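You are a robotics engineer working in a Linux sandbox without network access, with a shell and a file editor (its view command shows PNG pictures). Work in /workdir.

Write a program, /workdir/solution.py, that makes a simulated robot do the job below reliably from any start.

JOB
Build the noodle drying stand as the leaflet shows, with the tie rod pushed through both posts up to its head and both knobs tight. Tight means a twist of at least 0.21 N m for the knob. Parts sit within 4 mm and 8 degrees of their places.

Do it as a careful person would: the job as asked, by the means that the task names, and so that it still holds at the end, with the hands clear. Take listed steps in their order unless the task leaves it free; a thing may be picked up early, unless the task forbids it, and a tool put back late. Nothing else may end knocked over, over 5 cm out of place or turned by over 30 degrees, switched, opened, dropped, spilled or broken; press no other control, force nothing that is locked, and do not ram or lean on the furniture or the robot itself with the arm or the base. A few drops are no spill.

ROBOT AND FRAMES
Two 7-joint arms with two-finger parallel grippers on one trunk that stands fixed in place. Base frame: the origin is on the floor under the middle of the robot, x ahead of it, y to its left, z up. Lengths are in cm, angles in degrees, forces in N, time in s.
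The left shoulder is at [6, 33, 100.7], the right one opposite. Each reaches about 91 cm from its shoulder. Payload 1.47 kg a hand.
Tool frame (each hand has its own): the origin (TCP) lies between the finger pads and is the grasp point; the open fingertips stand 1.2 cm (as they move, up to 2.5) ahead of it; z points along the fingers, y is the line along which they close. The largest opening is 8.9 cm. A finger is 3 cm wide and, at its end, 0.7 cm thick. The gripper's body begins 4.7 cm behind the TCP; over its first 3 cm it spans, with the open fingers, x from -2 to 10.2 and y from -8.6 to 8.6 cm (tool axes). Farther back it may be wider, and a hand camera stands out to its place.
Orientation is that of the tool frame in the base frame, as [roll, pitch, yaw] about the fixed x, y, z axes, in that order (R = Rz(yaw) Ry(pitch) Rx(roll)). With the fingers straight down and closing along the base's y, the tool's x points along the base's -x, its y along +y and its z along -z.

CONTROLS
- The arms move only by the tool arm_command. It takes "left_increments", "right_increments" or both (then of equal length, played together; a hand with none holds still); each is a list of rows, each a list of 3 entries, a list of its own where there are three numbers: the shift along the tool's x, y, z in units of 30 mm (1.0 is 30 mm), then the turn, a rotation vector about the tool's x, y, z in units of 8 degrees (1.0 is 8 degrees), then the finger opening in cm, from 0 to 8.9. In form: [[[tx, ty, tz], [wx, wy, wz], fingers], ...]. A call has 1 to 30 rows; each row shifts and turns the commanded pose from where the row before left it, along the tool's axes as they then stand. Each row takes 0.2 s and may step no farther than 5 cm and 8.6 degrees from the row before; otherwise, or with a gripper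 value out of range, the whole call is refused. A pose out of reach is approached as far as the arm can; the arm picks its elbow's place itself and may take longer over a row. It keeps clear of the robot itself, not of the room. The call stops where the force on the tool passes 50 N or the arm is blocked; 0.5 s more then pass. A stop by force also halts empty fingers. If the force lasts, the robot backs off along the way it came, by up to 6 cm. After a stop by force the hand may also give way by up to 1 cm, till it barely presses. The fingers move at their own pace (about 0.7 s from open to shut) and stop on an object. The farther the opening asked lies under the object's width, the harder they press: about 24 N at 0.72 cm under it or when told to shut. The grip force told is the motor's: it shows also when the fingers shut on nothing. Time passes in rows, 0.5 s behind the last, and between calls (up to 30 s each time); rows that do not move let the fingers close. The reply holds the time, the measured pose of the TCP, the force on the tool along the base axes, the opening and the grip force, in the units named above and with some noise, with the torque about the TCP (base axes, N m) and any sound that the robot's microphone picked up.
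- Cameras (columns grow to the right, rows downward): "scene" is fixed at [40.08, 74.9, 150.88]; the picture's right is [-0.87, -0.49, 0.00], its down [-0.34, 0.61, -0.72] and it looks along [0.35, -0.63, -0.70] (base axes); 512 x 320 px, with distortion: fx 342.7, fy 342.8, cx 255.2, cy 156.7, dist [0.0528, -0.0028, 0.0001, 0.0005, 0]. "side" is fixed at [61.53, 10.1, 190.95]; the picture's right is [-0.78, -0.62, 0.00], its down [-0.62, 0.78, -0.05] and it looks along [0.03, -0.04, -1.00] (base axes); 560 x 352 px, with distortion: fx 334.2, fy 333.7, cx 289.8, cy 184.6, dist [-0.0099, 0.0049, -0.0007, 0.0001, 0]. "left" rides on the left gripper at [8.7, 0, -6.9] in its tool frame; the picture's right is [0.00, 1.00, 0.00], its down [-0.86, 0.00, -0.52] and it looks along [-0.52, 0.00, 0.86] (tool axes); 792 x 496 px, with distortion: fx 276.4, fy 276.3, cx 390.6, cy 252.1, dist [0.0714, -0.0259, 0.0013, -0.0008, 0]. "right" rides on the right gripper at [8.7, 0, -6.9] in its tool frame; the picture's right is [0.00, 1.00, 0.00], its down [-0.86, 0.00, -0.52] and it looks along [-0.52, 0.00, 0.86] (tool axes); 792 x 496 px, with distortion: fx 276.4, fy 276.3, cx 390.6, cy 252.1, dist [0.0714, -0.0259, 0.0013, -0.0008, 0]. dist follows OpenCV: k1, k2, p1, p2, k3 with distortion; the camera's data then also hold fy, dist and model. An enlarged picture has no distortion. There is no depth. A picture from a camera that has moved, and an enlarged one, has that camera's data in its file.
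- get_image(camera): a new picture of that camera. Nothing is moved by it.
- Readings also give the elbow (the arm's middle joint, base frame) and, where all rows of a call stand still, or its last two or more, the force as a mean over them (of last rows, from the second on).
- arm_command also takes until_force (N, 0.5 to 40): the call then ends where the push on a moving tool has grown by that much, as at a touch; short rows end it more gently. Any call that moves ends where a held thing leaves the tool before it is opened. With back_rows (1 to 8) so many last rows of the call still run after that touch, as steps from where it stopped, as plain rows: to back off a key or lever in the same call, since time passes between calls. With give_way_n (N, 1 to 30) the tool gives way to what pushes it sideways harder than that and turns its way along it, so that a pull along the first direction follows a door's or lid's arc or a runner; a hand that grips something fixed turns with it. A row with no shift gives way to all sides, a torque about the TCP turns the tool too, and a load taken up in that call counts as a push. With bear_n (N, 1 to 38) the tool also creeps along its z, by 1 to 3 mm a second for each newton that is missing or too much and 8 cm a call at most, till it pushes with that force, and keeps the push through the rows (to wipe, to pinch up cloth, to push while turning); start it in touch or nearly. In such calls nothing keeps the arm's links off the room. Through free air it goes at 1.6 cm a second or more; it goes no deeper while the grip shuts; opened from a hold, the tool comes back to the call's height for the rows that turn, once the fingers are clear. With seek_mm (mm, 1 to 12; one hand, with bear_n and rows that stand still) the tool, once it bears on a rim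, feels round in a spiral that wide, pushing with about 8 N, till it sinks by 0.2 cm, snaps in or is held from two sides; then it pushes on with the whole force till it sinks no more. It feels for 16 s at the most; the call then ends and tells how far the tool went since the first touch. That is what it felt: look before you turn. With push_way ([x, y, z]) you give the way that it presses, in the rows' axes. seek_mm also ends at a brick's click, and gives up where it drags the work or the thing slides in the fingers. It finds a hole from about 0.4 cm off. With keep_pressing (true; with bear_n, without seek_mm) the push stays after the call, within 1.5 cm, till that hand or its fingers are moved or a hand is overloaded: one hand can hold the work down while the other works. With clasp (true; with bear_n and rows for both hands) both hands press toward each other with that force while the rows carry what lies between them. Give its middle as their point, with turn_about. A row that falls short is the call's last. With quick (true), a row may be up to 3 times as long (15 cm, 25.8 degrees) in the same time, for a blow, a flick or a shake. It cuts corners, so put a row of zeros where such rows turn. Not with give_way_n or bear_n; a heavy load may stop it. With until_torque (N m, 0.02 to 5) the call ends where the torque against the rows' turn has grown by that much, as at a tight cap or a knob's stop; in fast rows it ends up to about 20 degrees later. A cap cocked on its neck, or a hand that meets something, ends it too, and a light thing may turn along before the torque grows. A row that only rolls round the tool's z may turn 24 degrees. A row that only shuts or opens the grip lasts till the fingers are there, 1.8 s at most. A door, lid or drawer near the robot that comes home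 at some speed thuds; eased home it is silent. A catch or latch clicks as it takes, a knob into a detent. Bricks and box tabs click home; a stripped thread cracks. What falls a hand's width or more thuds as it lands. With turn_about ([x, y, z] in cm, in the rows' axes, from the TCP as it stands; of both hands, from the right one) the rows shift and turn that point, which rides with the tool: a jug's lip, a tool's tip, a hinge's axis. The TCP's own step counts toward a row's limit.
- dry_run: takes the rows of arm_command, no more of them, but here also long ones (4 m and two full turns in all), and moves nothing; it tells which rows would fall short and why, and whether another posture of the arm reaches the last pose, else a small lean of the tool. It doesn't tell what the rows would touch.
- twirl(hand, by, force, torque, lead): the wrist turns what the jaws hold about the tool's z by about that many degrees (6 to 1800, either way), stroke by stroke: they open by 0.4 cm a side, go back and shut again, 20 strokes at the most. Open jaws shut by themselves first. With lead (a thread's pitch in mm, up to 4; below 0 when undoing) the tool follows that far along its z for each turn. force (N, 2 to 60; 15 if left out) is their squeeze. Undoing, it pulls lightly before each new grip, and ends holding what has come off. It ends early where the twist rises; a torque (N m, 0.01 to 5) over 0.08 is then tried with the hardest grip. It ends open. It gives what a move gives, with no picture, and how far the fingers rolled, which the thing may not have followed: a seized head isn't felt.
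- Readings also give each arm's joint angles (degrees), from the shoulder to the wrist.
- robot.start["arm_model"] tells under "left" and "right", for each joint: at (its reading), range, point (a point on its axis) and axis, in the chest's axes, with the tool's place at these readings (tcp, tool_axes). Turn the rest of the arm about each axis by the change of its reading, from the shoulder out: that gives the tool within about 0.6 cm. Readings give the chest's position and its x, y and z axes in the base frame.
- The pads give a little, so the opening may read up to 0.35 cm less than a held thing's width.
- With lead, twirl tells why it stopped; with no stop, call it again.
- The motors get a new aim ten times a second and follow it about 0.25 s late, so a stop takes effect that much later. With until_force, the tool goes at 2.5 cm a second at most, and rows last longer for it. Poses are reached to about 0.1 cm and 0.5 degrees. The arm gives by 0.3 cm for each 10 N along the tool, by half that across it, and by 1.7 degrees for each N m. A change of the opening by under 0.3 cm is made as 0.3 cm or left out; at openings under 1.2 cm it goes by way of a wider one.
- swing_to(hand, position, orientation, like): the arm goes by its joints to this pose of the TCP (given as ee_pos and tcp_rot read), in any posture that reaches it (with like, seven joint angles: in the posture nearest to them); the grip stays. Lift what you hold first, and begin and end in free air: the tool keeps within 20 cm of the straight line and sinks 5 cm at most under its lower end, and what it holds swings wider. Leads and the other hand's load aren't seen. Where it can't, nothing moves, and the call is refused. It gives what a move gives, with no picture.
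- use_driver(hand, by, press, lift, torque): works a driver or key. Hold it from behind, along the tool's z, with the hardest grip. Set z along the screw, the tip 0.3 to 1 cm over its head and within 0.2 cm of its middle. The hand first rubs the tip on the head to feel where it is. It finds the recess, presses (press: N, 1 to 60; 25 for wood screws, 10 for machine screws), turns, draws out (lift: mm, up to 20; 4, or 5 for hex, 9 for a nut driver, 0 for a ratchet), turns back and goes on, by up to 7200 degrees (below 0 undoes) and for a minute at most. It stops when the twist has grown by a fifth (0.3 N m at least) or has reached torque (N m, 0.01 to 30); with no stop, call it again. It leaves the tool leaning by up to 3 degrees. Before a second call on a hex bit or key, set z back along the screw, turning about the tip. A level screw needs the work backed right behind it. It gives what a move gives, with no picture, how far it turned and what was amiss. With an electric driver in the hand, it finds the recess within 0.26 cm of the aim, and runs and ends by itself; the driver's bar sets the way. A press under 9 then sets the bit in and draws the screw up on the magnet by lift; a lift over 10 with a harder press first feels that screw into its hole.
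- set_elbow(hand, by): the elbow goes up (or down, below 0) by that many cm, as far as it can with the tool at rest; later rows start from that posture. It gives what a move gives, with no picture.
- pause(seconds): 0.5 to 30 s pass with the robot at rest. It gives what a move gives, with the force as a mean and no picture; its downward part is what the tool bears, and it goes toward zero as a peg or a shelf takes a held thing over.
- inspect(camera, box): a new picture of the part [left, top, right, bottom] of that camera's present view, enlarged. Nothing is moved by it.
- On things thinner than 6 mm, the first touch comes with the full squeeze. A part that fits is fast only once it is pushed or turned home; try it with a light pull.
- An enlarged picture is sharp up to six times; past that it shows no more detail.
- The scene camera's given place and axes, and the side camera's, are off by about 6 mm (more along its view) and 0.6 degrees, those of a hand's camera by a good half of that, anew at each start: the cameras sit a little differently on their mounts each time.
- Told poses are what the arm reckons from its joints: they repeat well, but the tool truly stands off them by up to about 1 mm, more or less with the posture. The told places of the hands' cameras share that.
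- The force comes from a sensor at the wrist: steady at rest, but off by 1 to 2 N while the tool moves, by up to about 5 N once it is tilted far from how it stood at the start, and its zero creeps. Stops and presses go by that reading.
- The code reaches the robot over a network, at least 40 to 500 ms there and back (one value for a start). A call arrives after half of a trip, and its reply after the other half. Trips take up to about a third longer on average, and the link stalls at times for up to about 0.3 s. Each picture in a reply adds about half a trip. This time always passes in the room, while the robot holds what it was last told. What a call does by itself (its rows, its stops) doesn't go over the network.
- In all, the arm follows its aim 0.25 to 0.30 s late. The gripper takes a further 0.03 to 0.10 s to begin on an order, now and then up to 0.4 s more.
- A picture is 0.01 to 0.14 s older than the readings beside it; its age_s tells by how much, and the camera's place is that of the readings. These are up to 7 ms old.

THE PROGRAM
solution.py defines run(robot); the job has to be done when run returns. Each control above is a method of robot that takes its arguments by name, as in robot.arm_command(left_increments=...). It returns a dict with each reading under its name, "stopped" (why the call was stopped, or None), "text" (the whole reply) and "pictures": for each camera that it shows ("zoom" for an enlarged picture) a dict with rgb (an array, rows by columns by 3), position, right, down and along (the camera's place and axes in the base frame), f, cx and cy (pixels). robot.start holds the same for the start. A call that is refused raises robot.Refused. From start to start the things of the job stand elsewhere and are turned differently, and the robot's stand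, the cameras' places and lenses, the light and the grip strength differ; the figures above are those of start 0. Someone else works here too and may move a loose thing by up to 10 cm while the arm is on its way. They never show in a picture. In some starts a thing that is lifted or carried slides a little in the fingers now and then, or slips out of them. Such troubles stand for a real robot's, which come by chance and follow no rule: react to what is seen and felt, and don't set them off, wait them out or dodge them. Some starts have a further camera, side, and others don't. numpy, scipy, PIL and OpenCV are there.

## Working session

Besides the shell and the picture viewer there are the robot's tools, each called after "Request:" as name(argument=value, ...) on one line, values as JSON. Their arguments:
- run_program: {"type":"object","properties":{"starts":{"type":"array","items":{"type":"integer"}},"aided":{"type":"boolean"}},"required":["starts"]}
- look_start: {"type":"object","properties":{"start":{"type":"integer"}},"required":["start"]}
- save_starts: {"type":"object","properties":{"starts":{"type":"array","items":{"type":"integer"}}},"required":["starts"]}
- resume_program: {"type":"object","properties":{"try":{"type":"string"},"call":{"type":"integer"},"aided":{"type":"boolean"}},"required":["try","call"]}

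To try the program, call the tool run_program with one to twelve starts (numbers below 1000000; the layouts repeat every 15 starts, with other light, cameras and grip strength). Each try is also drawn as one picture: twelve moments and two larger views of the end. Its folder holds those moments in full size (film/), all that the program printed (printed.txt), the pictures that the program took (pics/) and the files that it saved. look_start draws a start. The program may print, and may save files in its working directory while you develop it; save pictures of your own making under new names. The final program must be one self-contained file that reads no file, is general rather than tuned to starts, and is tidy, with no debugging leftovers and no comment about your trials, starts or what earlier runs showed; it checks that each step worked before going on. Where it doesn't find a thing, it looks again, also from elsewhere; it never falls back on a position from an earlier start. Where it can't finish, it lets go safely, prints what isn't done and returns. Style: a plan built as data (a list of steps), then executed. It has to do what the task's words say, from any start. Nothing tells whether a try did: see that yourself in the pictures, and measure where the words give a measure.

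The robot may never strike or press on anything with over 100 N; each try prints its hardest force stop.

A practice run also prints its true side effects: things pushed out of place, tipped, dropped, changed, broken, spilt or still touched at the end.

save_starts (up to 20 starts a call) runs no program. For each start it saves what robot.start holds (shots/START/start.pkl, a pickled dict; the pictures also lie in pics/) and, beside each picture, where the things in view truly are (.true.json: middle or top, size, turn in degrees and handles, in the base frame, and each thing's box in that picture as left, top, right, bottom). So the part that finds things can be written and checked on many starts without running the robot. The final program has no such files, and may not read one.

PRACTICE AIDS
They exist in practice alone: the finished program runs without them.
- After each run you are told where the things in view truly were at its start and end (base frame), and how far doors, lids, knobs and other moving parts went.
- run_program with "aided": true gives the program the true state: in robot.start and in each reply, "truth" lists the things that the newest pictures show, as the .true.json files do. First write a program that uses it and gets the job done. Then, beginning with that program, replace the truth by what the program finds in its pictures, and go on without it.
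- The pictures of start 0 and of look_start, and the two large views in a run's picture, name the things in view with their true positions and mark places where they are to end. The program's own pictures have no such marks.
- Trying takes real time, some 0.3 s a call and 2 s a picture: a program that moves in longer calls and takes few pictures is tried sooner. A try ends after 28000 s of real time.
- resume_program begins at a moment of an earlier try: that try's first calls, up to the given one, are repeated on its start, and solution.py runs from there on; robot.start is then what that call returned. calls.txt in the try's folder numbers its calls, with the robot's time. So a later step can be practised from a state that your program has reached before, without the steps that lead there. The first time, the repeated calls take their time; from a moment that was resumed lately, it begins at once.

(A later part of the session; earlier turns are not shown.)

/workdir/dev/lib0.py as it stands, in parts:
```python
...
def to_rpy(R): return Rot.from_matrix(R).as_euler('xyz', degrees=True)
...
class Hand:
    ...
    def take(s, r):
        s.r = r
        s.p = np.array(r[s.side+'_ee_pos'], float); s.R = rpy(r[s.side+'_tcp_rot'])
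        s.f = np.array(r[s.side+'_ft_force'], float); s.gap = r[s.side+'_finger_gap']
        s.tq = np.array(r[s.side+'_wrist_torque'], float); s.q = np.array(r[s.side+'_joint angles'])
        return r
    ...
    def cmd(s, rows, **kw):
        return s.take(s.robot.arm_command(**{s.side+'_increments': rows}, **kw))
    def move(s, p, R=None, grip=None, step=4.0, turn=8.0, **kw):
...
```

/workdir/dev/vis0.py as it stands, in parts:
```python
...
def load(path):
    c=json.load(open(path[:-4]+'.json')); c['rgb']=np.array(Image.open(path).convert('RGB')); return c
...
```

View /workdir/pics/a.png

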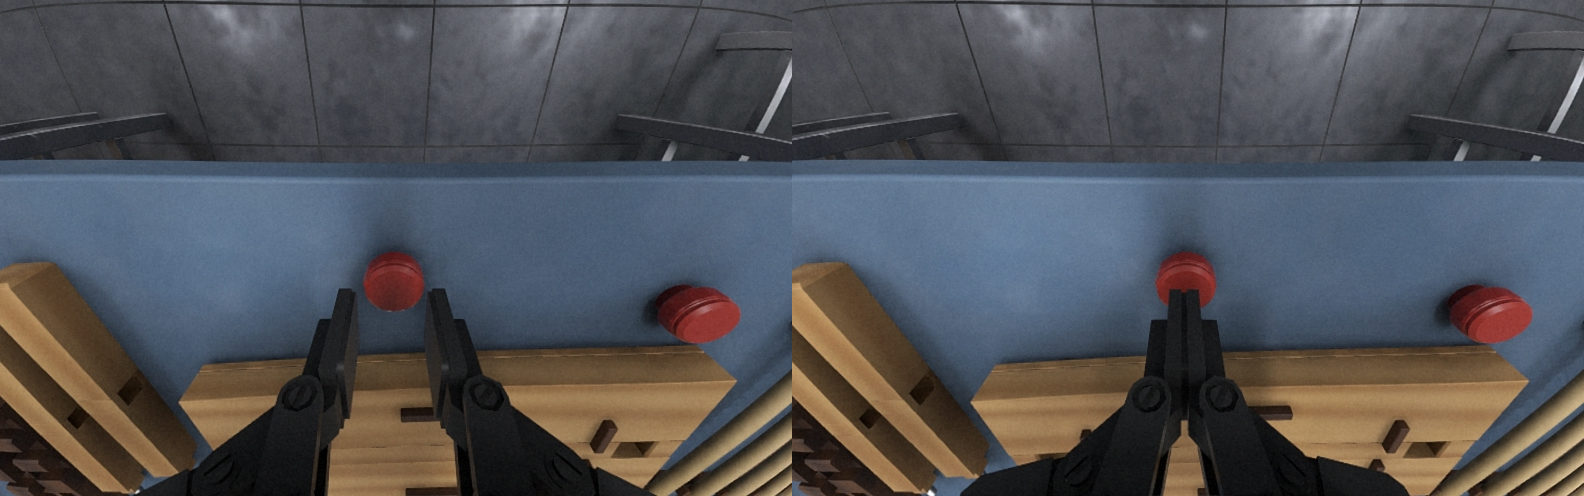

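View /workdir/pics/b.png

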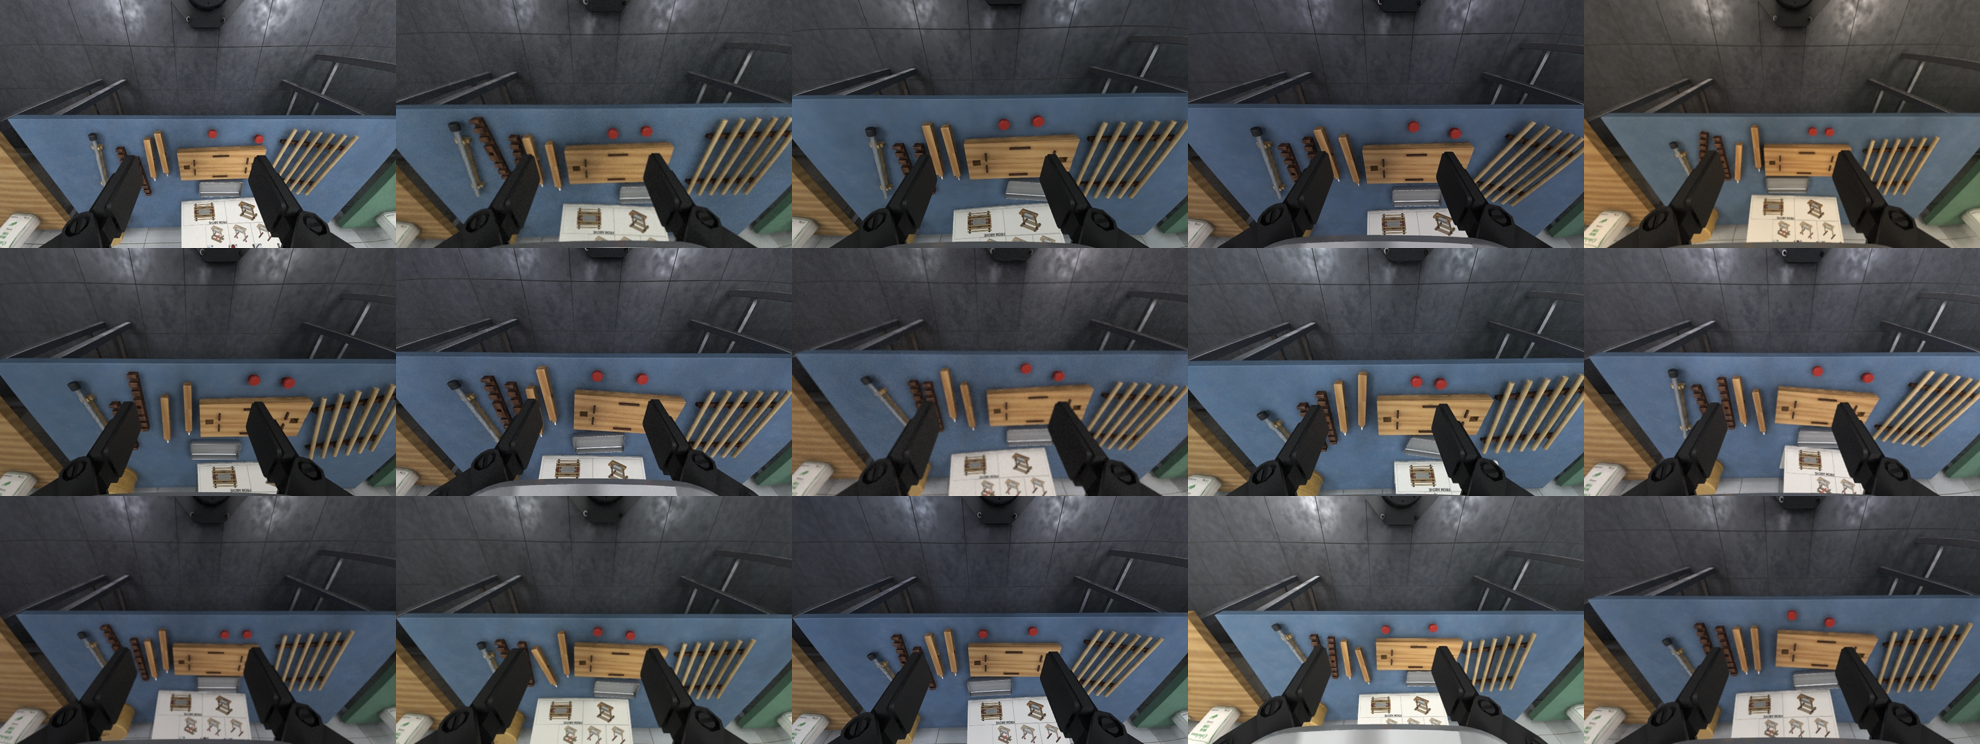

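```bash
mkdir -p /workdir/src; cd /workdir; cat > src/10_geom.py <<'EOF'
"""Builds the noodle drying stand: pan, posts, tie rod, notched bars, knobs and drying rods.

Lengths are in cm, angles in degrees. A pose is a 4 x 4 matrix. The parts are found and measured
in the hand cameras' pictures by fitting models of their edges; every joint is made by feel.
"""
import cv2
import numpy as np
from scipy.spatial.transform import Rotation

X, Y, Z = np.eye(3)
DOWN = np.diag([-1.0, 1.0, -1.0])


class Trouble(Exception):
    """A step did not go as planned; it may be tried again."""


# ---------------------------------------------------------------- geometry

def unit(v):
    return np.asarray(v, float) / np.linalg.norm(v)


def rot(axis, degrees):
    return Rotation.from_rotvec(unit(axis) * degrees, degrees=True).as_matrix()


def rotvec(R):
    return Rotation.from_matrix(R[:3, :3]).as_rotvec(degrees=True)


def pose(p=(0, 0, 0), R=np.eye(3)):
    T = np.eye(4)
    T[:3, :3], T[:3, 3] = R, p
    return T


def twist(d):
    """The pose that shifts by d[:3] and turns by the rotation vector d[3:]."""
    return pose(d[:3], Rotation.from_rotvec(d[3:], degrees=True).as_matrix())


def untwist(T):
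    return np.concatenate([T[:3, 3], rotvec(T)])


def inv(T):
    return pose(-T[:3, :3].T @ T[:3, 3], T[:3, :3].T)


def apply(T, points):
    return np.asarray(points, float) @ T[:3, :3].T + T[:3, 3]


def shifted(T, by):
    return pose(by) @ T


def heading(v):
    return np.degrees(np.arctan2(v[1], v[0]))


def angle_between(a, b):
    return np.degrees(np.arccos(np.clip(unit(a) @ unit(b), -1, 1)))


def turn_onto(a, b):
    """The smallest rotation that takes direction a to direction b."""
    axis = np.cross(a, b)
    return np.eye(3) if np.linalg.norm(axis) < 1e-9 else rot(axis, angle_between(a, b))

EOF
cat > src/20_models.py <<'EOF'

# ---------------------------------------------------------------- the kit

class Shape:
    """A solid made of boxes (x0, x1, y0, y1, z0, z1) and of cylinders (radius, z0, z1) round z."""

    def __init__(self, boxes=(), cylinders=(), spacing=0.3, trusted=None):
        b = np.array(boxes, float).reshape(-1, 3, 2)
        self.low, self.high = b.min(2), b.max(2)
        self.cylinders, self.spacing, self.trusted = list(cylinders), spacing, trusted
        self.creases = self._creases()

    def contains(self, P):
        return ((P[:, None] > self.low) & (P[:, None] < self.high)).all(2).any(1)

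    def _steps(self, a, b):
        n = max(1, int(abs(b - a) / self.spacing))
        return a + (b - a) * (np.arange(n) + 0.5) / n

    def _creases(self):
        """Rows of point, tangent, the two faces' normals, and 1 for an outer edge or 0 for an inner."""
        rows, axes = [np.zeros((0, 13))], np.eye(3)
        for low, high in zip(self.low, self.high):
            for k, si, sj in np.ndindex(3, 2, 2):
                i, j = (k + 1) % 3, (k + 2) % 3
                along = self._steps(low[k], high[k])
                P = np.zeros((len(along), 3))
                P[:, k], P[:, i], P[:, j] = along, (low, high)[si][i], (low, high)[sj][j]
                a, b = axes[i] * (2 * si - 1), axes[j] * (2 * sj - 1)
                on_a, on_b, across = (self.contains(P + 0.005 * d) for d in (a - b, b - a, a + b))
                for keep, n1, n2, outer in ((~on_a & ~on_b & ~across, a, b, 1),
                                            (on_b & across & ~on_a, a, -b, 0),
                                            (on_a & across & ~on_b, -a, b, 0)):
                    rows.append(np.c_[P[keep], np.tile(np.r_[axes[k], n1, n2, outer], (keep.sum(), 1))])
        for radius, z0, z1 in self.cylinders:
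            t = self._steps(0, 2 * np.pi * radius) / radius
            out, one = np.c_[np.cos(t), np.sin(t), 0 * t], np.ones((len(t), 1))
            for z, face in ((z0, -Z), (z1, Z)):
                if not any(r > radius and a - 0.01 < z < b + 0.01 for r, a, b in self.cylinders):
                    rows.append(np.c_[out * radius + z * Z, np.cross(Z, out), out, one * face, one])
        return np.vstack(rows)

    def outline(self, eye):
        """Points and tangents of the edges that face the eye, and each one's outward direction
        (zero where the edge is no silhouette)."""
        c = self.creases
        sight = eye - c[:, :3]
        sight /= np.linalg.norm(sight, axis=1, keepdims=True)
        facing = np.sort(np.c_[(sight * c[:, 6:9]).sum(1), (sight * c[:, 9:12]).sum(1)], axis=1)
        outer = c[:, 12] > 0
        rim = outer & (facing[:, 0] <= 0) & (facing[:, 1] > 0)
        keep = rim | (facing[:, 0] > np.where(outer, 0.2, 0.0))
        rows = [np.c_[c[:, :6], (c[:, 6:9] + c[:, 9:12]) * rim[:, None]][keep]]
        distance = np.hypot(eye[0], eye[1])
        for radius, z0, z1 in self.cylinders:
            for side in (-1, 1) if distance > 1.5 * radius else ():
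                t = np.arctan2(eye[1], eye[0]) + side * np.arccos(radius / distance)
                out, z = np.array([np.cos(t), np.sin(t), 0]), self._steps(z0, z1)
                rows.append(np.c_[out * radius + z[:, None] * Z, np.tile(np.r_[Z, out], (len(z), 1))])
        rows = np.vstack(rows)
        if self.trusted:
            rows = rows[self.trusted(rows[:, :3])]
        return rows[:, :3], rows[:, 3:6], rows[:, 6:]

    def hides(self, eye, P, grow):
        """Whether the solid, grown by that much, lies between the eye and each point."""
        d = P - eye
        d[np.abs(d) < 1e-9] = 1e-9
        t0, t1 = (self.low - grow - eye) / d[:, None], (self.high + grow - eye) / d[:, None]
        enter, leave = np.minimum(t0, t1).max(2), np.maximum(t0, t1).min(2)
        hidden = (np.maximum(enter, 0) < np.minimum(leave, 1)).any(1)
        for radius, z0, z1 in self.cylinders:
            a, b = (d[:, :2] ** 2).sum(1), d[:, :2] @ eye[:2]
            root = np.sqrt(np.maximum(b * b - a * (eye[:2] @ eye[:2] - (radius + grow) ** 2), 0))
            ends = np.sort(np.c_[z0 - grow - eye[2], z1 + grow - eye[2]] / d[:, 2:], axis=1)
            hidden |= (np.maximum((-b - root) / a, ends[:, 0]).clip(0)
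                       < np.minimum((-b + root) / a, ends[:, 1]).clip(None, 1))
        return hidden


def mirrored(boxes, axis):
    """The boxes and their mirror images across the plane normal to that axis."""
    sign = np.ones(6)
    sign[2 * axis:2 * axis + 2] = -1
    return list(boxes) + [tuple(sign * b) for b in boxes]


# Board: origin in the middle of its top, y along it.
BOARD_THICK, SOCKET_Y, SOCKET_DEPTH, SOCKET = 3.0, 13.0, 2.5, 1.14
BOARD = Shape(mirrored([(SOCKET, 7.5, -16, 16, -BOARD_THICK, 0), (5.2, 5.8, -3, 3, 0, 0.5)], 0)
              + mirrored([(-SOCKET, SOCKET, SOCKET_Y + SOCKET, 16, -BOARD_THICK, 0),
                          (1, 4, 9.7, 10.3, 0, 0.5), (-4, -1, 9.7, 10.3, 0, 0.5)], 1)
              + [(-SOCKET, SOCKET, SOCKET - SOCKET_Y, SOCKET_Y - SOCKET, -BOARD_THICK, 0)], spacing=0.4)

# Pan: origin under the middle of its floor, y along it. Its corners are round and not modelled.
PAN_X, PAN_Y, PAN_HIGH, PAN_WALL = 5.0, 9.5, 2.2, 0.12
PAN = Shape(mirrored([(PAN_X - PAN_WALL, PAN_X, 1.2 - PAN_Y, PAN_Y - 1.2, 0, PAN_HIGH)], 0)
            + mirrored([(1.2 - PAN_X, PAN_X - 1.2, PAN_Y - PAN_WALL, PAN_Y, 0, PAN_HIGH)], 1),
            trusted=lambda P: (P[:, 2] > PAN_HIGH - 0.01) & ((np.abs(P[:, 0]) > PAN_X - 0.01)
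                                                            | (np.abs(P[:, 1]) > PAN_Y - 0.01)))

# Post: origin in the middle of its foot, z toward the stud, y along the cross hole.
POST_HALF, HOLE_Z, HOLE, SHOULDER_Z, TENON_Z, STUD_Z = 1.1, 9.7, 0.66, 19.2, 20.9, 22.4
POST = Shape(mirrored([(HOLE, POST_HALF, -POST_HALF, POST_HALF, HOLE_Z - HOLE, HOLE_Z + HOLE)], 0)
             + [(-0.9, 0.9, -0.9, 0.9, 0, 0.2),
                (-POST_HALF, POST_HALF, -POST_HALF, POST_HALF, 0.2, HOLE_Z - HOLE),
                (-POST_HALF, POST_HALF, -POST_HALF, POST_HALF, HOLE_Z + HOLE, SHOULDER_Z),
                (-0.6, 0.6, -0.6, 0.6, SHOULDER_Z, TENON_Z)], [(0.25, TENON_Z, STUD_Z)], spacing=0.25)

# Notched bar: origin in the middle of its underside, x along it.
BAR_HALF, BAR_HIGH, NOTCH_FLOOR, MORTISE, NOTCHES = 1.2, 2.0, 1.0, 0.64, (3.6, 6.6, 9.6)
BAR = Shape(mirrored([(x0, x1, -BAR_HALF, BAR_HALF, z0, z1) for x0, x1, z0, z1 in (
    (MORTISE, 11.4, 0, NOTCH_FLOOR), (MORTISE, 2.9, NOTCH_FLOOR, BAR_HIGH),
    (4.3, 5.9, NOTCH_FLOOR, 1.8), (4.5, 5.7, 1.8, BAR_HIGH), (7.3, 8.9, NOTCH_FLOOR, 1.8),
    (7.5, 8.7, 1.8, BAR_HIGH), (10.3, 11.4, NOTCH_FLOOR, 1.8), (10.5, 11.2, 1.8, BAR_HIGH))], 0)
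    + mirrored([(-MORTISE, MORTISE, MORTISE, BAR_HALF, 0, BAR_HIGH)], 1), spacing=0.25)

# Tie rod: origin under its head, z toward the tip.
TIE_LONG, TIE_RADIUS, HEAD_LONG, HEAD_RADIUS = 29.2, 0.6, 2.0, 1.1
TIE = Shape(cylinders=[(HEAD_RADIUS, -HEAD_LONG, 0), (TIE_RADIUS, 0, TIE_LONG)], spacing=0.25)

# Knob: origin in the middle of its underside.
KNOB_HIGH, KNOB_RADIUS = 2.2, 1.5
KNOB = Shape(cylinders=[(1.05, 0, 0.7), (KNOB_RADIUS, 0.7, 1.7), (1.4, 1.7, 2.0), (1.2, 2.0, KNOB_HIGH)],
             spacing=0.15)

# Drying rod: origin in its middle, z along it.
ROD_LONG, ROD_RADIUS = 32.0, 0.6
ROD = Shape(cylinders=[(ROD_RADIUS, -ROD_LONG / 2, ROD_LONG / 2)], spacing=0.25)


def fingertip(gap):
    """How far the fingertips stand ahead of the TCP: they swing on 5.5 cm links."""
    return np.sqrt(5.5 ** 2 - (gap / 2 - 0.9) ** 2) - 3.0


def gripper(gap):
    """Boxes round the fingers and the gripper's body, in the tool frame."""
    tip, y = fingertip(gap), gap / 2
    return Shape(mirrored([(-1.5, 1.5, y, y + 0.7, tip - 2, tip), (-1.6, 1.6, y, y + 1.3, tip - 6.5, tip - 1.6),
                           (-2, 2, y, y + 2.0, tip - 6.5, tip - 4.0), (-2, 2, y, y + 3.2, -7, tip - 5.5),
                           (-2, 2, y, 7, -9, tip - 6.5)], 1) + [(-3.8, 3.8, -6.5, 6.5, -16, -7.5)], spacing=20)


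class Part:
    """A thing and its pose: in the base frame, or in the tool frame of the hand that holds it."""

    def __init__(self, name, shape, T):
        self.name, self.shape, self.T, self.hand = name, shape, T, None

    def pose_in(self, view):
        return view.tools[self.hand.side] @ self.T if self.hand else self.T

EOF
cat > src/30_vision.py <<'EOF'

# ---------------------------------------------------------------- pictures

class Mount:
    """How a hand camera truly sits, relative to its told pose."""

    def __init__(self):
        self.T, self.margin = np.eye(4), 0.6


class View:
    """One picture with its camera, and where both grippers were when it was taken."""

    def __init__(self, picture, mount, tools, gaps):
        self.rgb = np.asarray(picture["rgb"], np.float32)
        axes = Rotation.from_matrix(np.c_[picture["right"], picture["down"], picture["along"]])
        self.told, self.mount = pose(picture["position"], axes.as_matrix()), mount
        self.T = np.eye(4)
        self.focal = np.array([picture["f"], picture.get("fy", picture["f"])])
        self.centre = np.array([picture["cx"], picture["cy"]])
        self.dist = list(picture.get("dist", [0] * 5))
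        self.tools, self.grippers = tools, {side: gripper(gap) for side, gap in gaps.items()}
        self.size = np.array(self.rgb.shape[1::-1])
        grey = self.rgb.mean(2, keepdims=True)
        self.contrast = cv2.GaussianBlur(grey + 1.5 * (self.rgb - grey), (0, 0), 0.6)

    @property
    def camera(self):
        return self.told @ self.mount.T @ self.T

    def pixels(self, C):
        """Pixels of points given in the camera's frame; far outside the picture if not in view."""
        depth = np.maximum(C[..., 2], 1e-3)
        x, y = (C[..., 0] / depth).clip(-9, 9), (C[..., 1] / depth).clip(-9, 9)
        k1, k2, p1, p2, k3 = self.dist
        r2 = x * x + y * y
        gain = 1 + r2 * (k1 + r2 * (k2 + r2 * k3))
        uv = np.stack([x * gain + 2 * p1 * x * y + p2 * (r2 + 2 * x * x),
                       y * gain + 2 * p2 * x * y + p1 * (r2 + 2 * y * y)], -1) * self.focal + self.centre
        return np.where((r2 < 2.4)[..., None], uv, -1e3)

    def project(self, P):
        return self.pixels(apply(inv(self.camera), P))

    def shows(self, P, others=(), border=4):
        """Which points lie in the picture, hidden neither by a gripper nor by one of the other parts."""
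        uv, eye = self.project(P), self.camera[:3, 3]
        seen = ((uv > border) & (uv < self.size - 1 - border)).all(1)
        solids = [(self.tools[side], shape, self.mount.margin) for side, shape in self.grippers.items()]
        solids += [(part.pose_in(self), part.shape, -0.03) for part in others]
        for T, shape, grow in solids:
            if seen.any():
                seen[seen] = ~shape.hides(apply(inv(T), eye), apply(inv(T), P[seen]), grow)
        return seen

    def sample(self, image, uv):
        uv = uv.astype(np.float32)
        return cv2.remap(image, uv[..., 0], uv[..., 1], cv2.INTER_CUBIC, borderMode=cv2.BORDER_REPLICATE)


class Edges:
    """The visible edge points of a part in a view, each matched to a colour step in the picture."""

    def __init__(self, view, part, scene, reach):
        self.view, self.part = view, part
        T = part.pose_in(view)
        P, tangent, outward = part.shape.outline(apply(inv(T), view.camera[:3, 3]))
        seen = view.shows(apply(T, P), [p for p in scene if p is not part] + [part])
        P, tangent, outward = P[seen], tangent[seen], outward[seen]
        uv = view.project(apply(T, P))
        along = (view.project(apply(T, P + 0.01 * tangent)) - uv) / 0.01
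        length = np.linalg.norm(along, axis=1)
        long_enough = length * part.shape.spacing > 0.6
        self.P, uv, outward = P[long_enough], uv[long_enough], outward[long_enough]
        along = along[long_enough] / length[long_enough, None]
        self.normal = along[:, ::-1] * [1, -1]
        self.weight = np.minimum(length[long_enough] * part.shape.spacing / 3, 1)
        self.target, self.found = uv, np.zeros(len(uv), bool)
        if len(uv):
            self._match(uv, along, reach)

    def _match(self, uv, along, reach):
        steps = np.arange(-reach - 1.5, reach + 1.6, 0.5)
        line = uv[:, None] + steps[:, None] * self.normal[:, None]
        profile = sum(self.view.sample(self.view.contrast, line + k * along[:, None]) for k in (-1, 0, 1)) / 3
        slope = np.linalg.norm(profile[:, 2:] - profile[:, :-2], axis=2)
        before, here, after = slope[:, :-2], slope[:, 1:-1], slope[:, 2:]
        offsets = steps[2:-2]
        merit = np.where((here >= before) & (here > after), here, 0) * np.exp(-(offsets / reach) ** 2)
        rows, best = np.arange(len(uv)), merit.argmax(1)
        a, b, c = before[rows, best], here[rows, best], after[rows, best]
        offset = offsets[best] + 0.25 * (a - c) / np.minimum(a - 2 * b + c, -1e-6)
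        self.found = (merit[rows, best] > 0) & (b > 4)
        self.target = uv + np.where(self.found, offset, 0)[:, None] * self.normal
        self.weight = self.weight * self.found * np.minimum(b / 15, 1)

    def linearise(self):
        """Each point's distance from its match in pixels, and how that changes with the part's
        and with the camera's twist."""
        T = inv(self.view.camera) @ self.part.pose_in(self.view)
        C = apply(T, self.P)
        uv = self.view.pixels(C)
        g = np.stack([((self.view.pixels(C + 1e-4 * e) - uv) * self.normal).sum(1) / 1e-4 for e in (X, Y, Z)], 1)
        g, per_degree = g.clip(-1e3, 1e3), np.pi / 180
        by_part = np.c_[g @ T[:3, :3], np.cross(self.P, g @ T[:3, :3]) * per_degree]
        return ((uv - self.target) * self.normal).sum(1), by_part, -np.c_[g, np.cross(C, g) * per_degree]

    def hits(self):
        return self.found & (np.abs(self.linearise()[0]) < 1.0)


def fit(pairs, unknowns, scene, reaches=(6, 4, 2.5, 2)):
    """Adjusts the unknowns until the parts' edges lie on those in the pictures.

    pairs are (view, part). unknowns maps a part, mount or view to how uncertain its pose is, as six
    spreads in its own frame. Returns the share of edge points that match, and their number.
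    """
    slot = {thing: slice(6 * i, 6 * i + 6) for i, thing in enumerate(unknowns)}
    first = {thing: thing.T.copy() for thing in unknowns}
    stiffness = np.concatenate([np.maximum(spread, 1e-4) for spread in unknowns.values()]) ** -2.0
    for reach in reaches:
        matched = [Edges(view, part, scene, reach) for view, part in pairs]
        for cutoff in (1.5 * reach, reach, 0.7 * reach, 0.7 * reach):
            H = np.diag(stiffness)
            b = -stiffness * np.concatenate([untwist(inv(first[thing]) @ thing.T) for thing in unknowns])
            for edges in matched:
                r, by_part, by_camera = edges.linearise()
                J = np.zeros((len(r), len(b)))
                for thing, block in ((edges.part, by_part), (edges.view, by_camera), (edges.view.mount, by_camera)):
                    if thing in slot:
                        J[:, slot[thing]] = block
                w = edges.weight * np.maximum(1 - (r / cutoff) ** 2, 0) ** 2
                H += J.T @ (J * w[:, None])
                b -= J.T @ (r * w)
            step = np.linalg.solve(H, b)
            for thing in unknowns:
                thing.T = thing.T @ twist(step[slot[thing]])
    hits = np.concatenate([edges.hits() for edges in matched])
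    return hits.sum() / max(len(hits), 1), int(hits.sum())

EOF
cat > dev/off.py <<'EOF'
import sys, json, glob, os
from PIL import Image
for f in sorted(glob.glob('/workdir/src/[1-3]*.py')): exec(open(f).read())
np.set_printoptions(precision=3, suppress=True, linewidth=170)
TOLD={'left':pose([8.605,0.14,-6.883],np.c_[[0,1,0],[-0.856,0,-0.517],[-0.517,0,0.856]]),'right':pose([8.648,-0.052,-7.008],np.c_[[0,1,0],[-0.856,0,-0.517],[-0.517,0,0.856]])}
def loadv(path,side,mount,gap=8.9):
    c=json.load(open(path[:-4]+'.json')); c['rgb']=np.array(Image.open(path).convert('RGB'))
    v=View(c,mount,{}, {side:gap}); v.tools={side:v.told@inv(TOLD[side])}; v.path=path
    return v
def draw(view,parts,scene,scale=2,reach=2,crop=None):
    im=cv2.resize(view.rgb.astype(np.uint8),None,fx=scale,fy=scale,interpolation=cv2.INTER_CUBIC)
    for p in parts:
        e=Edges(view,p,scene,reach)
        if not len(e.P): continue
        uv=view.project(apply(p.pose_in(view),e.P)); h=e.hits()
        for (u,v),ok in zip(uv,h):
            cv2.circle(im,(int(((u+.5)*scale-.5)*16),int(((v+.5)*scale-.5)*16)),16,(0,255,0) if ok else (255,0,255),-1,cv2.LINE_AA,4)
    if crop: im=im[crop[1]*scale:crop[3]*scale,crop[0]*scale:crop[2]*scale]
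    return im
def lying(c,yaw,back):
    R=rot(Z,yaw)@rot(Y,90); return pose(np.array(c)-back*R[:,2],R)
def from_truth(t):
    c=np.array(t['centre'],float); n=t['name']; y=t['yaw']+90
    if n=='base board': return Part(n,BOARD,pose([c[0],c[1],77],rot(Z,y)))
    if n=='flour pan': return Part(n,PAN,pose([c[0],c[1],74],rot(Z,y)))
    if n=='post': return Part(n,POST,lying(c,y,11.2))
    if n=='notched bar': return Part(n,BAR,pose([c[0],c[1],74],rot(Z,y)))
    if n=='tie rod': return Part(n,TIE,lying(c,y,13.6))
    if n=='drying rod': return Part(n,ROD,lying(c,y,0))
    if n=='knob': return Part(n,KNOB,pose([c[0],c[1],74]))
def truth_scene(s):
    th={}
    for f in glob.glob(f'/workdir/shots/{s%15}/pics/*.true.json'):
        for t in json.load(open(f))['things']: th[(t['name'],tuple(t['centre']))]=t
    return [p for p in (from_truth(t) for k,t in sorted(th.items())) if p]
def flat_spread(p,s=1,a=3):
    if p.shape in (POST,): return [0,s,s,a,0,0]
    if p.shape in (TIE,ROD): return [0.1,s,s,a,0.5,0]
    if p.shape is KNOB: return [s,s,0,0,0,0]
    return [s,s,0,0,0,a]
EOF
cat > /tmp/m.py <<'EOF'
exec(open('/workdir/dev/off.py').read())
import time
scene=truth_scene(0); m=Mount()
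views=[loadv(f'runs/003_start0/pics/{n}_right.png','right',m) for n in ('003','007','011','016','018','021')]+[loadv(f'runs/005_start0/pics/{n}_right.png','right',m) for n in ('004','007','010','016','019','024','036')]
board=scene[0]
t=time.time()
unk={m:[.4,.4,.4,.4,.4,.4],board:flat_spread(board)}
for v in views: unk[v]=[.03,.03,.03,.05,.05,.05]
print(fit([(v,board) for v in views],unk,scene,(10,6,4,2.5,2)),time.time()-t)
print(untwist(m.T),untwist(board.T))
for v in views: print(untwist(v.T))
m.margin=0.15
for p in scene[1:]:
    T0=p.T.copy(); q=fit([(v,p) for v in views],{p:flat_spread(p)},scene); print(p.name,q,untwist(inv(T0)@p.T))
Image.fromarray(np.vstack([draw(views[1],scene,scene),draw(views[8],scene,scene)])).save('pics/a.png')
EOF
python3 /tmp/m.py
```

```text
(np.float64(0.7633016968651136), 2654) 0.4363553524017334
[-0.013 -0.522 -0.335  0.041  0.216  0.127] [70.392  2.565 77.    -0.     0.     3.262]
[ 0.008  0.121 -0.063 -0.109 -0.008  0.015]
[-0.033 -0.008 -0.003 -0.019 -0.033 -0.016]
[-0.022 -0.004 -0.02  -0.001  0.011 -0.008]
[-0.012  0.006  0.009 -0.014 -0.027  0.008]
[ 0.017 -0.041 -0.043  0.003  0.026  0.018]
[0.026 0.01  0.003 0.009 0.036 0.01 ]
[ 0.003 -0.011  0.013 -0.02   0.027 -0.005]
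[-0.012  0.033  0.006 -0.081  0.024  0.015]
[-0.001 -0.005 -0.002  0.005 -0.001 -0.007]
[-0.023  0.003  0.029  0.004 -0.061  0.011]
[-0.003  0.007  0.032  0.036 -0.067  0.009]
[ 0.035 -0.019  0.021  0.048  0.047 -0.014]
[ 0.018 -0.094  0.017  0.14   0.029 -0.033]
drying rod (np.float64(0.9289883268482491), 955) [-0.086  0.1   -0.439  0.408  0.099 -0.   ]
drying rod (np.float64(0.9161451814768461), 732) [-0.164  0.041 -0.469 -0.227  0.542 -0.   ]
drying rod (np.float64(0.8780487804878049), 576) [-0.161  0.042 -0.469 -0.099  0.408 -0.   ]
drying rod (np.float64(0.9185185185185185), 496) [-0.123  0.034 -0.513  0.032  0.195 -0.   ]
drying rod (np.float64(0.8595238095238096), 361) [-0.14   0.065 -0.495 -0.079  0.167  0.   ]
drying rod (np.float64(0.7911392405063291), 250) [ 0.298  0.533 -0.458  1.086 -1.19   0.   ]
flour pan (np.float64(0.7728585178055823), 803) [-0.423  0.152  0.    -0.    -0.     0.048]
knob (np.float64(0.4853358561967833), 513) [-0.414  0.103 -0.     0.    -0.    -0.   ]
knob (np.float64(0.36585365853658536), 345) [-0.283 -0.011 -0.     0.    -0.    -0.   ]
notched bar (np.float64(0.689263650025046), 4128) [-0.448 -0.092  0.     0.    -0.     0.012]
notched bar (np.float64(0.7124032284631856), 4325) [-0.448 -0.053  0.     0.    -0.     0.19 ]
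post (np.float64(0.5003362474781439), 1488) [-0.    -0.12  -0.199 -0.518 -0.    -0.   ]
post (np.float64(0.5264352903016543), 1623) [-0.    -0.085 -0.487  0.015 -0.    -0.   ]
tie rod (np.float64(0.6646191646191646), 1082) [-0.185  0.052 -0.461  0.395  0.23  -0.   ]
```

View /workdir/pics/a.png

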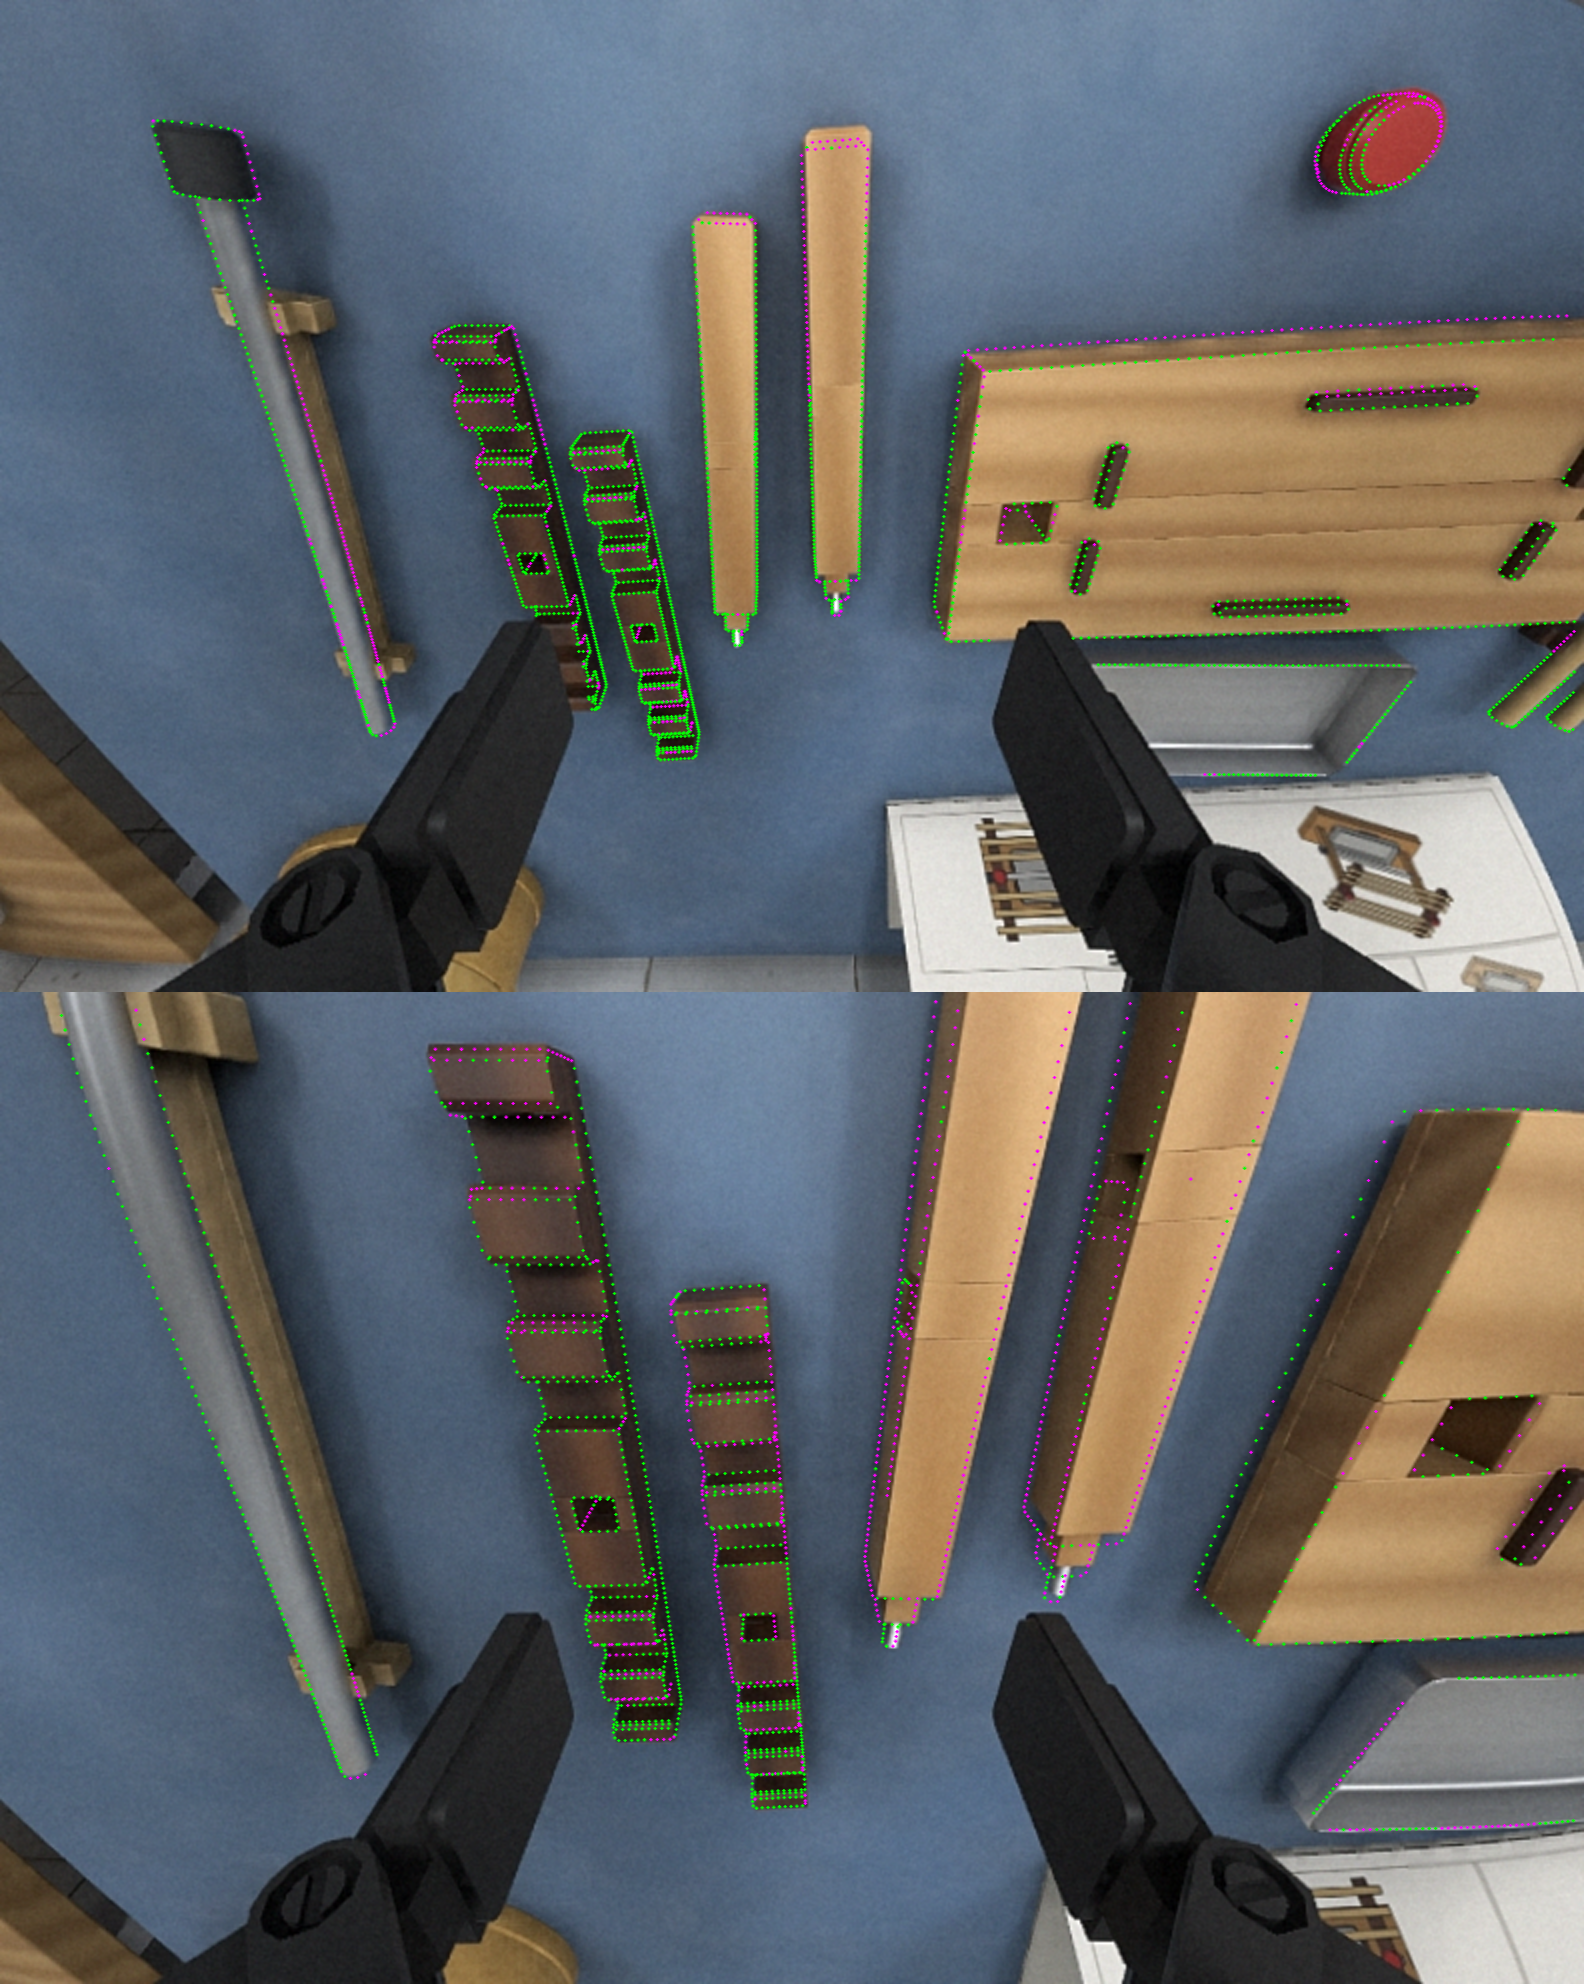

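```bash
cd /workdir; cat > dev/e4.py <<'EOF'
def run(robot):
    R=Hand(robot,'right'); L=Hand(robot,'left')
    def shot(H,p,yaw,pitch,az=0):
        Rt=rot('z',az)@rot('y',-pitch)@rot('z',-az)@rot('z',yaw)@DOWN
        H.move(p,Rt); r=H.take(robot.pause(seconds=0.5)); print('   after pause',H.p, np.degrees(Rot.from_matrix(H.R.T@Rt).as_rotvec()))
        robot.get_image(camera=H.side)
    L.move([45,50,108])
    shot(R,[64,-5,92],0,0)
    shot(R,[64,-8,90],-60,0)
    shot(R,[62,-8,92],-120,0)
    shot(R,[64,-5,92],-180,10)
    shot(R,[76,0,88],-180,40)
    shot(R,[72,-25,88],-180,10)
    shot(R,[72,-38,88],-180,10)
    shot(R,[66,-28,88],-240,0)
    shot(R,[68,-12,88],-270,0)
    shot(R,[66,-28,88],-180,0)
    shot(R,[66,-28,86],-90,0)
    shot(R,[58,-28,82],-90,20)
    shot(R,[58,-28,84],0,30)
    shot(R,[58,-5,84],0,30)
    R.move([45,-40,105],DOWN)
    shot(L,[64,8,92],0,0)
    shot(L,[64,8,92],60,0)
    shot(L,[64,8,92],120,0)
    shot(L,[64,8,92],180,10)
    shot(L,[76,5,88],180,40)
    shot(L,[68,15,88],270,0)
    shot(L,[68,30,88],180,0)
    shot(L,[68,30,88],90,0)
    # do zero rows keep the pose?
    for i in range(6):
        L.cmd([[[0,0,0],[0,0,0],8.9]]); print(L.p,to_rpy(L.R))
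    for i in range(6):
        L.cmd([[[0,0.1/3,0],[0,0,0],8.9]]); print(L.p,to_rpy(L.R))
    for i in range(6):
        L.cmd([[[0,4/3*(-1)**i,0],[0,0,(-1)**i],8.9]]); print(L.p,to_rpy(L.R))
    print(robot.dry_run(left_increments=[[[0,0,-2],[0,0,0],8.9],[[0,-10,0],[0,0,0],8.9],[[0,20,0],[0,0,0],8.9]]))
EOF
cat dev/lib0.py dev/e4.py > solution.py
```

```text
(no output)
```

Request:
run_program(starts=[0])

```text
start 0: the program ran to its end; ended at 105 s after 87 calls; force stops 0; side effects: none; picture: runs/006_start0/film.png
truly, at the start (base frame, cm): base board middle [70.9, 2.5, 75.7], turned -87.0 degrees; post middle [67.5, -19.5, 75.1], turned -87.0 degrees; notched bar middle [79.6, -29.6, 75.0], turned -86.0 degrees; post middle [70.1, -24.3, 75.1], turned -91.0 degrees; notched bar middle [74.7, -34.6, 75.0], turned -89.0 degrees; tie rod middle [71.9, -44.0, 75.8], turned -99.0 degrees; drying rod middle [73.2, 44.5, 75.8], turned -97.0 degrees; drying rod middle [72.6, 40.4, 75.8], turned -97.0 degrees; drying rod middle [72.1, 36.3, 75.8], turned -97.0 degrees; drying rod middle [71.5, 32.0, 75.8], turned -97.0 degrees; drying rod middle [71.0, 27.9, 75.8], turned -97.0 degrees; drying rod middle [70.4, 23.7, 75.8], turned -97.0 degrees; flour pan middle [86.5, 4.2, 75.1], turned -89.0 degrees; knob middle [59.0, 15.1, 75.1], turned -80.0 degrees; knob middle [56.8, -1.3, 75.1], turned -95.0 degrees
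truly, at the end (base frame, cm): base board middle [70.9, 2.5, 75.7], turned -87.0 degrees; post middle [67.5, -19.5, 75.1], turned -87.0 degrees; notched bar middle [79.6, -29.6, 75.0], turned -86.0 degrees; post middle [70.1, -24.3, 75.1], turned -91.0 degrees; notched bar middle [74.7, -34.6, 75.0], turned -89.0 degrees; tie rod middle [71.9, -44.0, 75.8], turned -99.0 degrees; drying rod middle [73.2, 44.5, 75.8], turned -97.0 degrees; drying rod middle [72.6, 40.4, 75.8], turned -97.0 degrees; drying rod middle [72.1, 36.3, 75.8], turned -97.0 degrees; drying rod middle [71.5, 32.0, 75.8], turned -97.0 degrees; drying rod middle [71.0, 27.9, 75.8], turned -97.0 degrees; drying rod middle [70.4, 23.7, 75.8], turned -97.0 degrees; flour pan middle [86.5, 4.2, 75.1], turned -89.0 degrees; knob middle [59.0, 15.1, 75.1], turned -80.0 degrees; knob middle [56.8, -1.3, 75.1], turned -95.0 degrees; rod holder middle [71.8, 34.2, 74.9], turned -97.0 degrees
8. 92.] -> [64.    7.95 91.93] ang err 0.28 f [ 0.3 -0.2 -0.3] gap 8.9 q [ 168.2  -46.9 -124.4   75.5  -38.4   76.5  -76.4] None []
   after pause [64.02  8.   91.96] [-0.3  0.   0. ]
left move [64.  8. 92.] -> [63.96  7.94 92.05] ang err 0.37 f [ 0.8 -0.1 -0.5] gap 8.9 q [ 169.7  -46.2 -126.7   74.8  -36.4   76.7  -17.7] None []
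   after pause [63.99  7.97 92.09] [ 0.1  0.2 -0.2]
left move [64.  8. 92.] -> [64.01  7.97 92.04] ang err 0.33 f [ 0.2 -0.4  0.8] gap 8.9 q [ 165.1  -37.9 -127.7   89.4  -39.1   61.2   46.9] None []
   after pause [64.01  7.97 92.03] [0.3 0.1 0. ]
left move [76.  5. 88.] -> [76.    5.07 87.99] ang err 0.42 f [ 0.8 -0.6 -1.2] gap 8.9 q [ 170.   -54.9 -128.6   81.3  -87.4   45.3   73.9] None []
   after pause [76.06  5.05 87.98] [-0.36  0.1   0.08]
left move [68. 15. 88.] -> [68.01 15.01 87.94] ang err 0.44 f [ 0.6 -0.4 -0.2] gap 8.9 q [ 161.5  -53.7 -122.6   73.7  -44.7   75.2  127.9] None []
   after pause [68.02 15.01 87.93] [ 0.3  0.1 -0.3]
left move [68. 30. 88.] -> [67.95 30.07 88.05] ang err 0.22 f [ 0.9 -0.3 -0.3] gap 8.9 q [ 138.4  -58.5 -108.1   81.1  -55.3   79.5   31.2] None []
   after pause [67.96 30.05 88.05] [0.2 0.1 0.3]
left move [68. 30. 88.] -> [67.98 29.93 88.01] ang err 0.30 f [ 0.3 -0.4  0.3] gap 8.9 q [137.  -65.6 -99.6  80.  -64.   85.6 -56.3] None []
   after pause [67.98 29.95 88.01] [ 0.2 -0.   0. ]
[67.97 29.95 88.01] [179.8   0.  -90. ]
[67.97 29.95 88.01] [179.8   0.  -90. ]
[67.97 29.95 88.01] [179.8   0.  -90. ]
[67.97 29.95 88.01] [179.8   0.  -90. ]
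[67.97 29.95 88.01] [179.8   0.  -90. ]
[67.97 29.95 88.01] [179.8   0.  -90. ]
[67.84 30.02 87.98] [179.8   0.  -90. ]
[67.76 30.02 87.99] [179.8   0.  -90. ]
[67.69 29.98 87.96] [179.8   0.  -90. ]
[67.66 29.96 88.  ] [179.8   0.  -90. ]
[67.53 30.   88.01] [179.8   0.  -90. ]
[67.45 29.94 88.02] [179.8   0.  -90. ]
[63.34 30.03 88.01] [-179.9    0.2  -98.2]
[67.33 29.49 88.  ] [179.9   0.1 -90. ]
[63.43 29.34 88.01] [-180.     0.1  -98.2]
[67.38 28.83 88.  ] [180.    0.2 -90.2]
[63.36 28.8  87.97] [-180.     0.2  -98.2]
[67.26 28.44 88.04] [-180.     0.1  -90.4]
{'stopped': None, 'text': 'left hand would fall short: row 2, 3 (row 2: joint 1 at its end (1 is at the shoulder); short by 21.6 cm and 0.0 degrees; another posture of the arm reaches the last pose)', 'left hand would fall short': 'row 2, 3 (row 2: joint 1 at its end (1 is at the shoulder); short by 21.6 cm and 0.0 degrees; another posture of the arm reaches the last pose)', 'pictures': {}}
```

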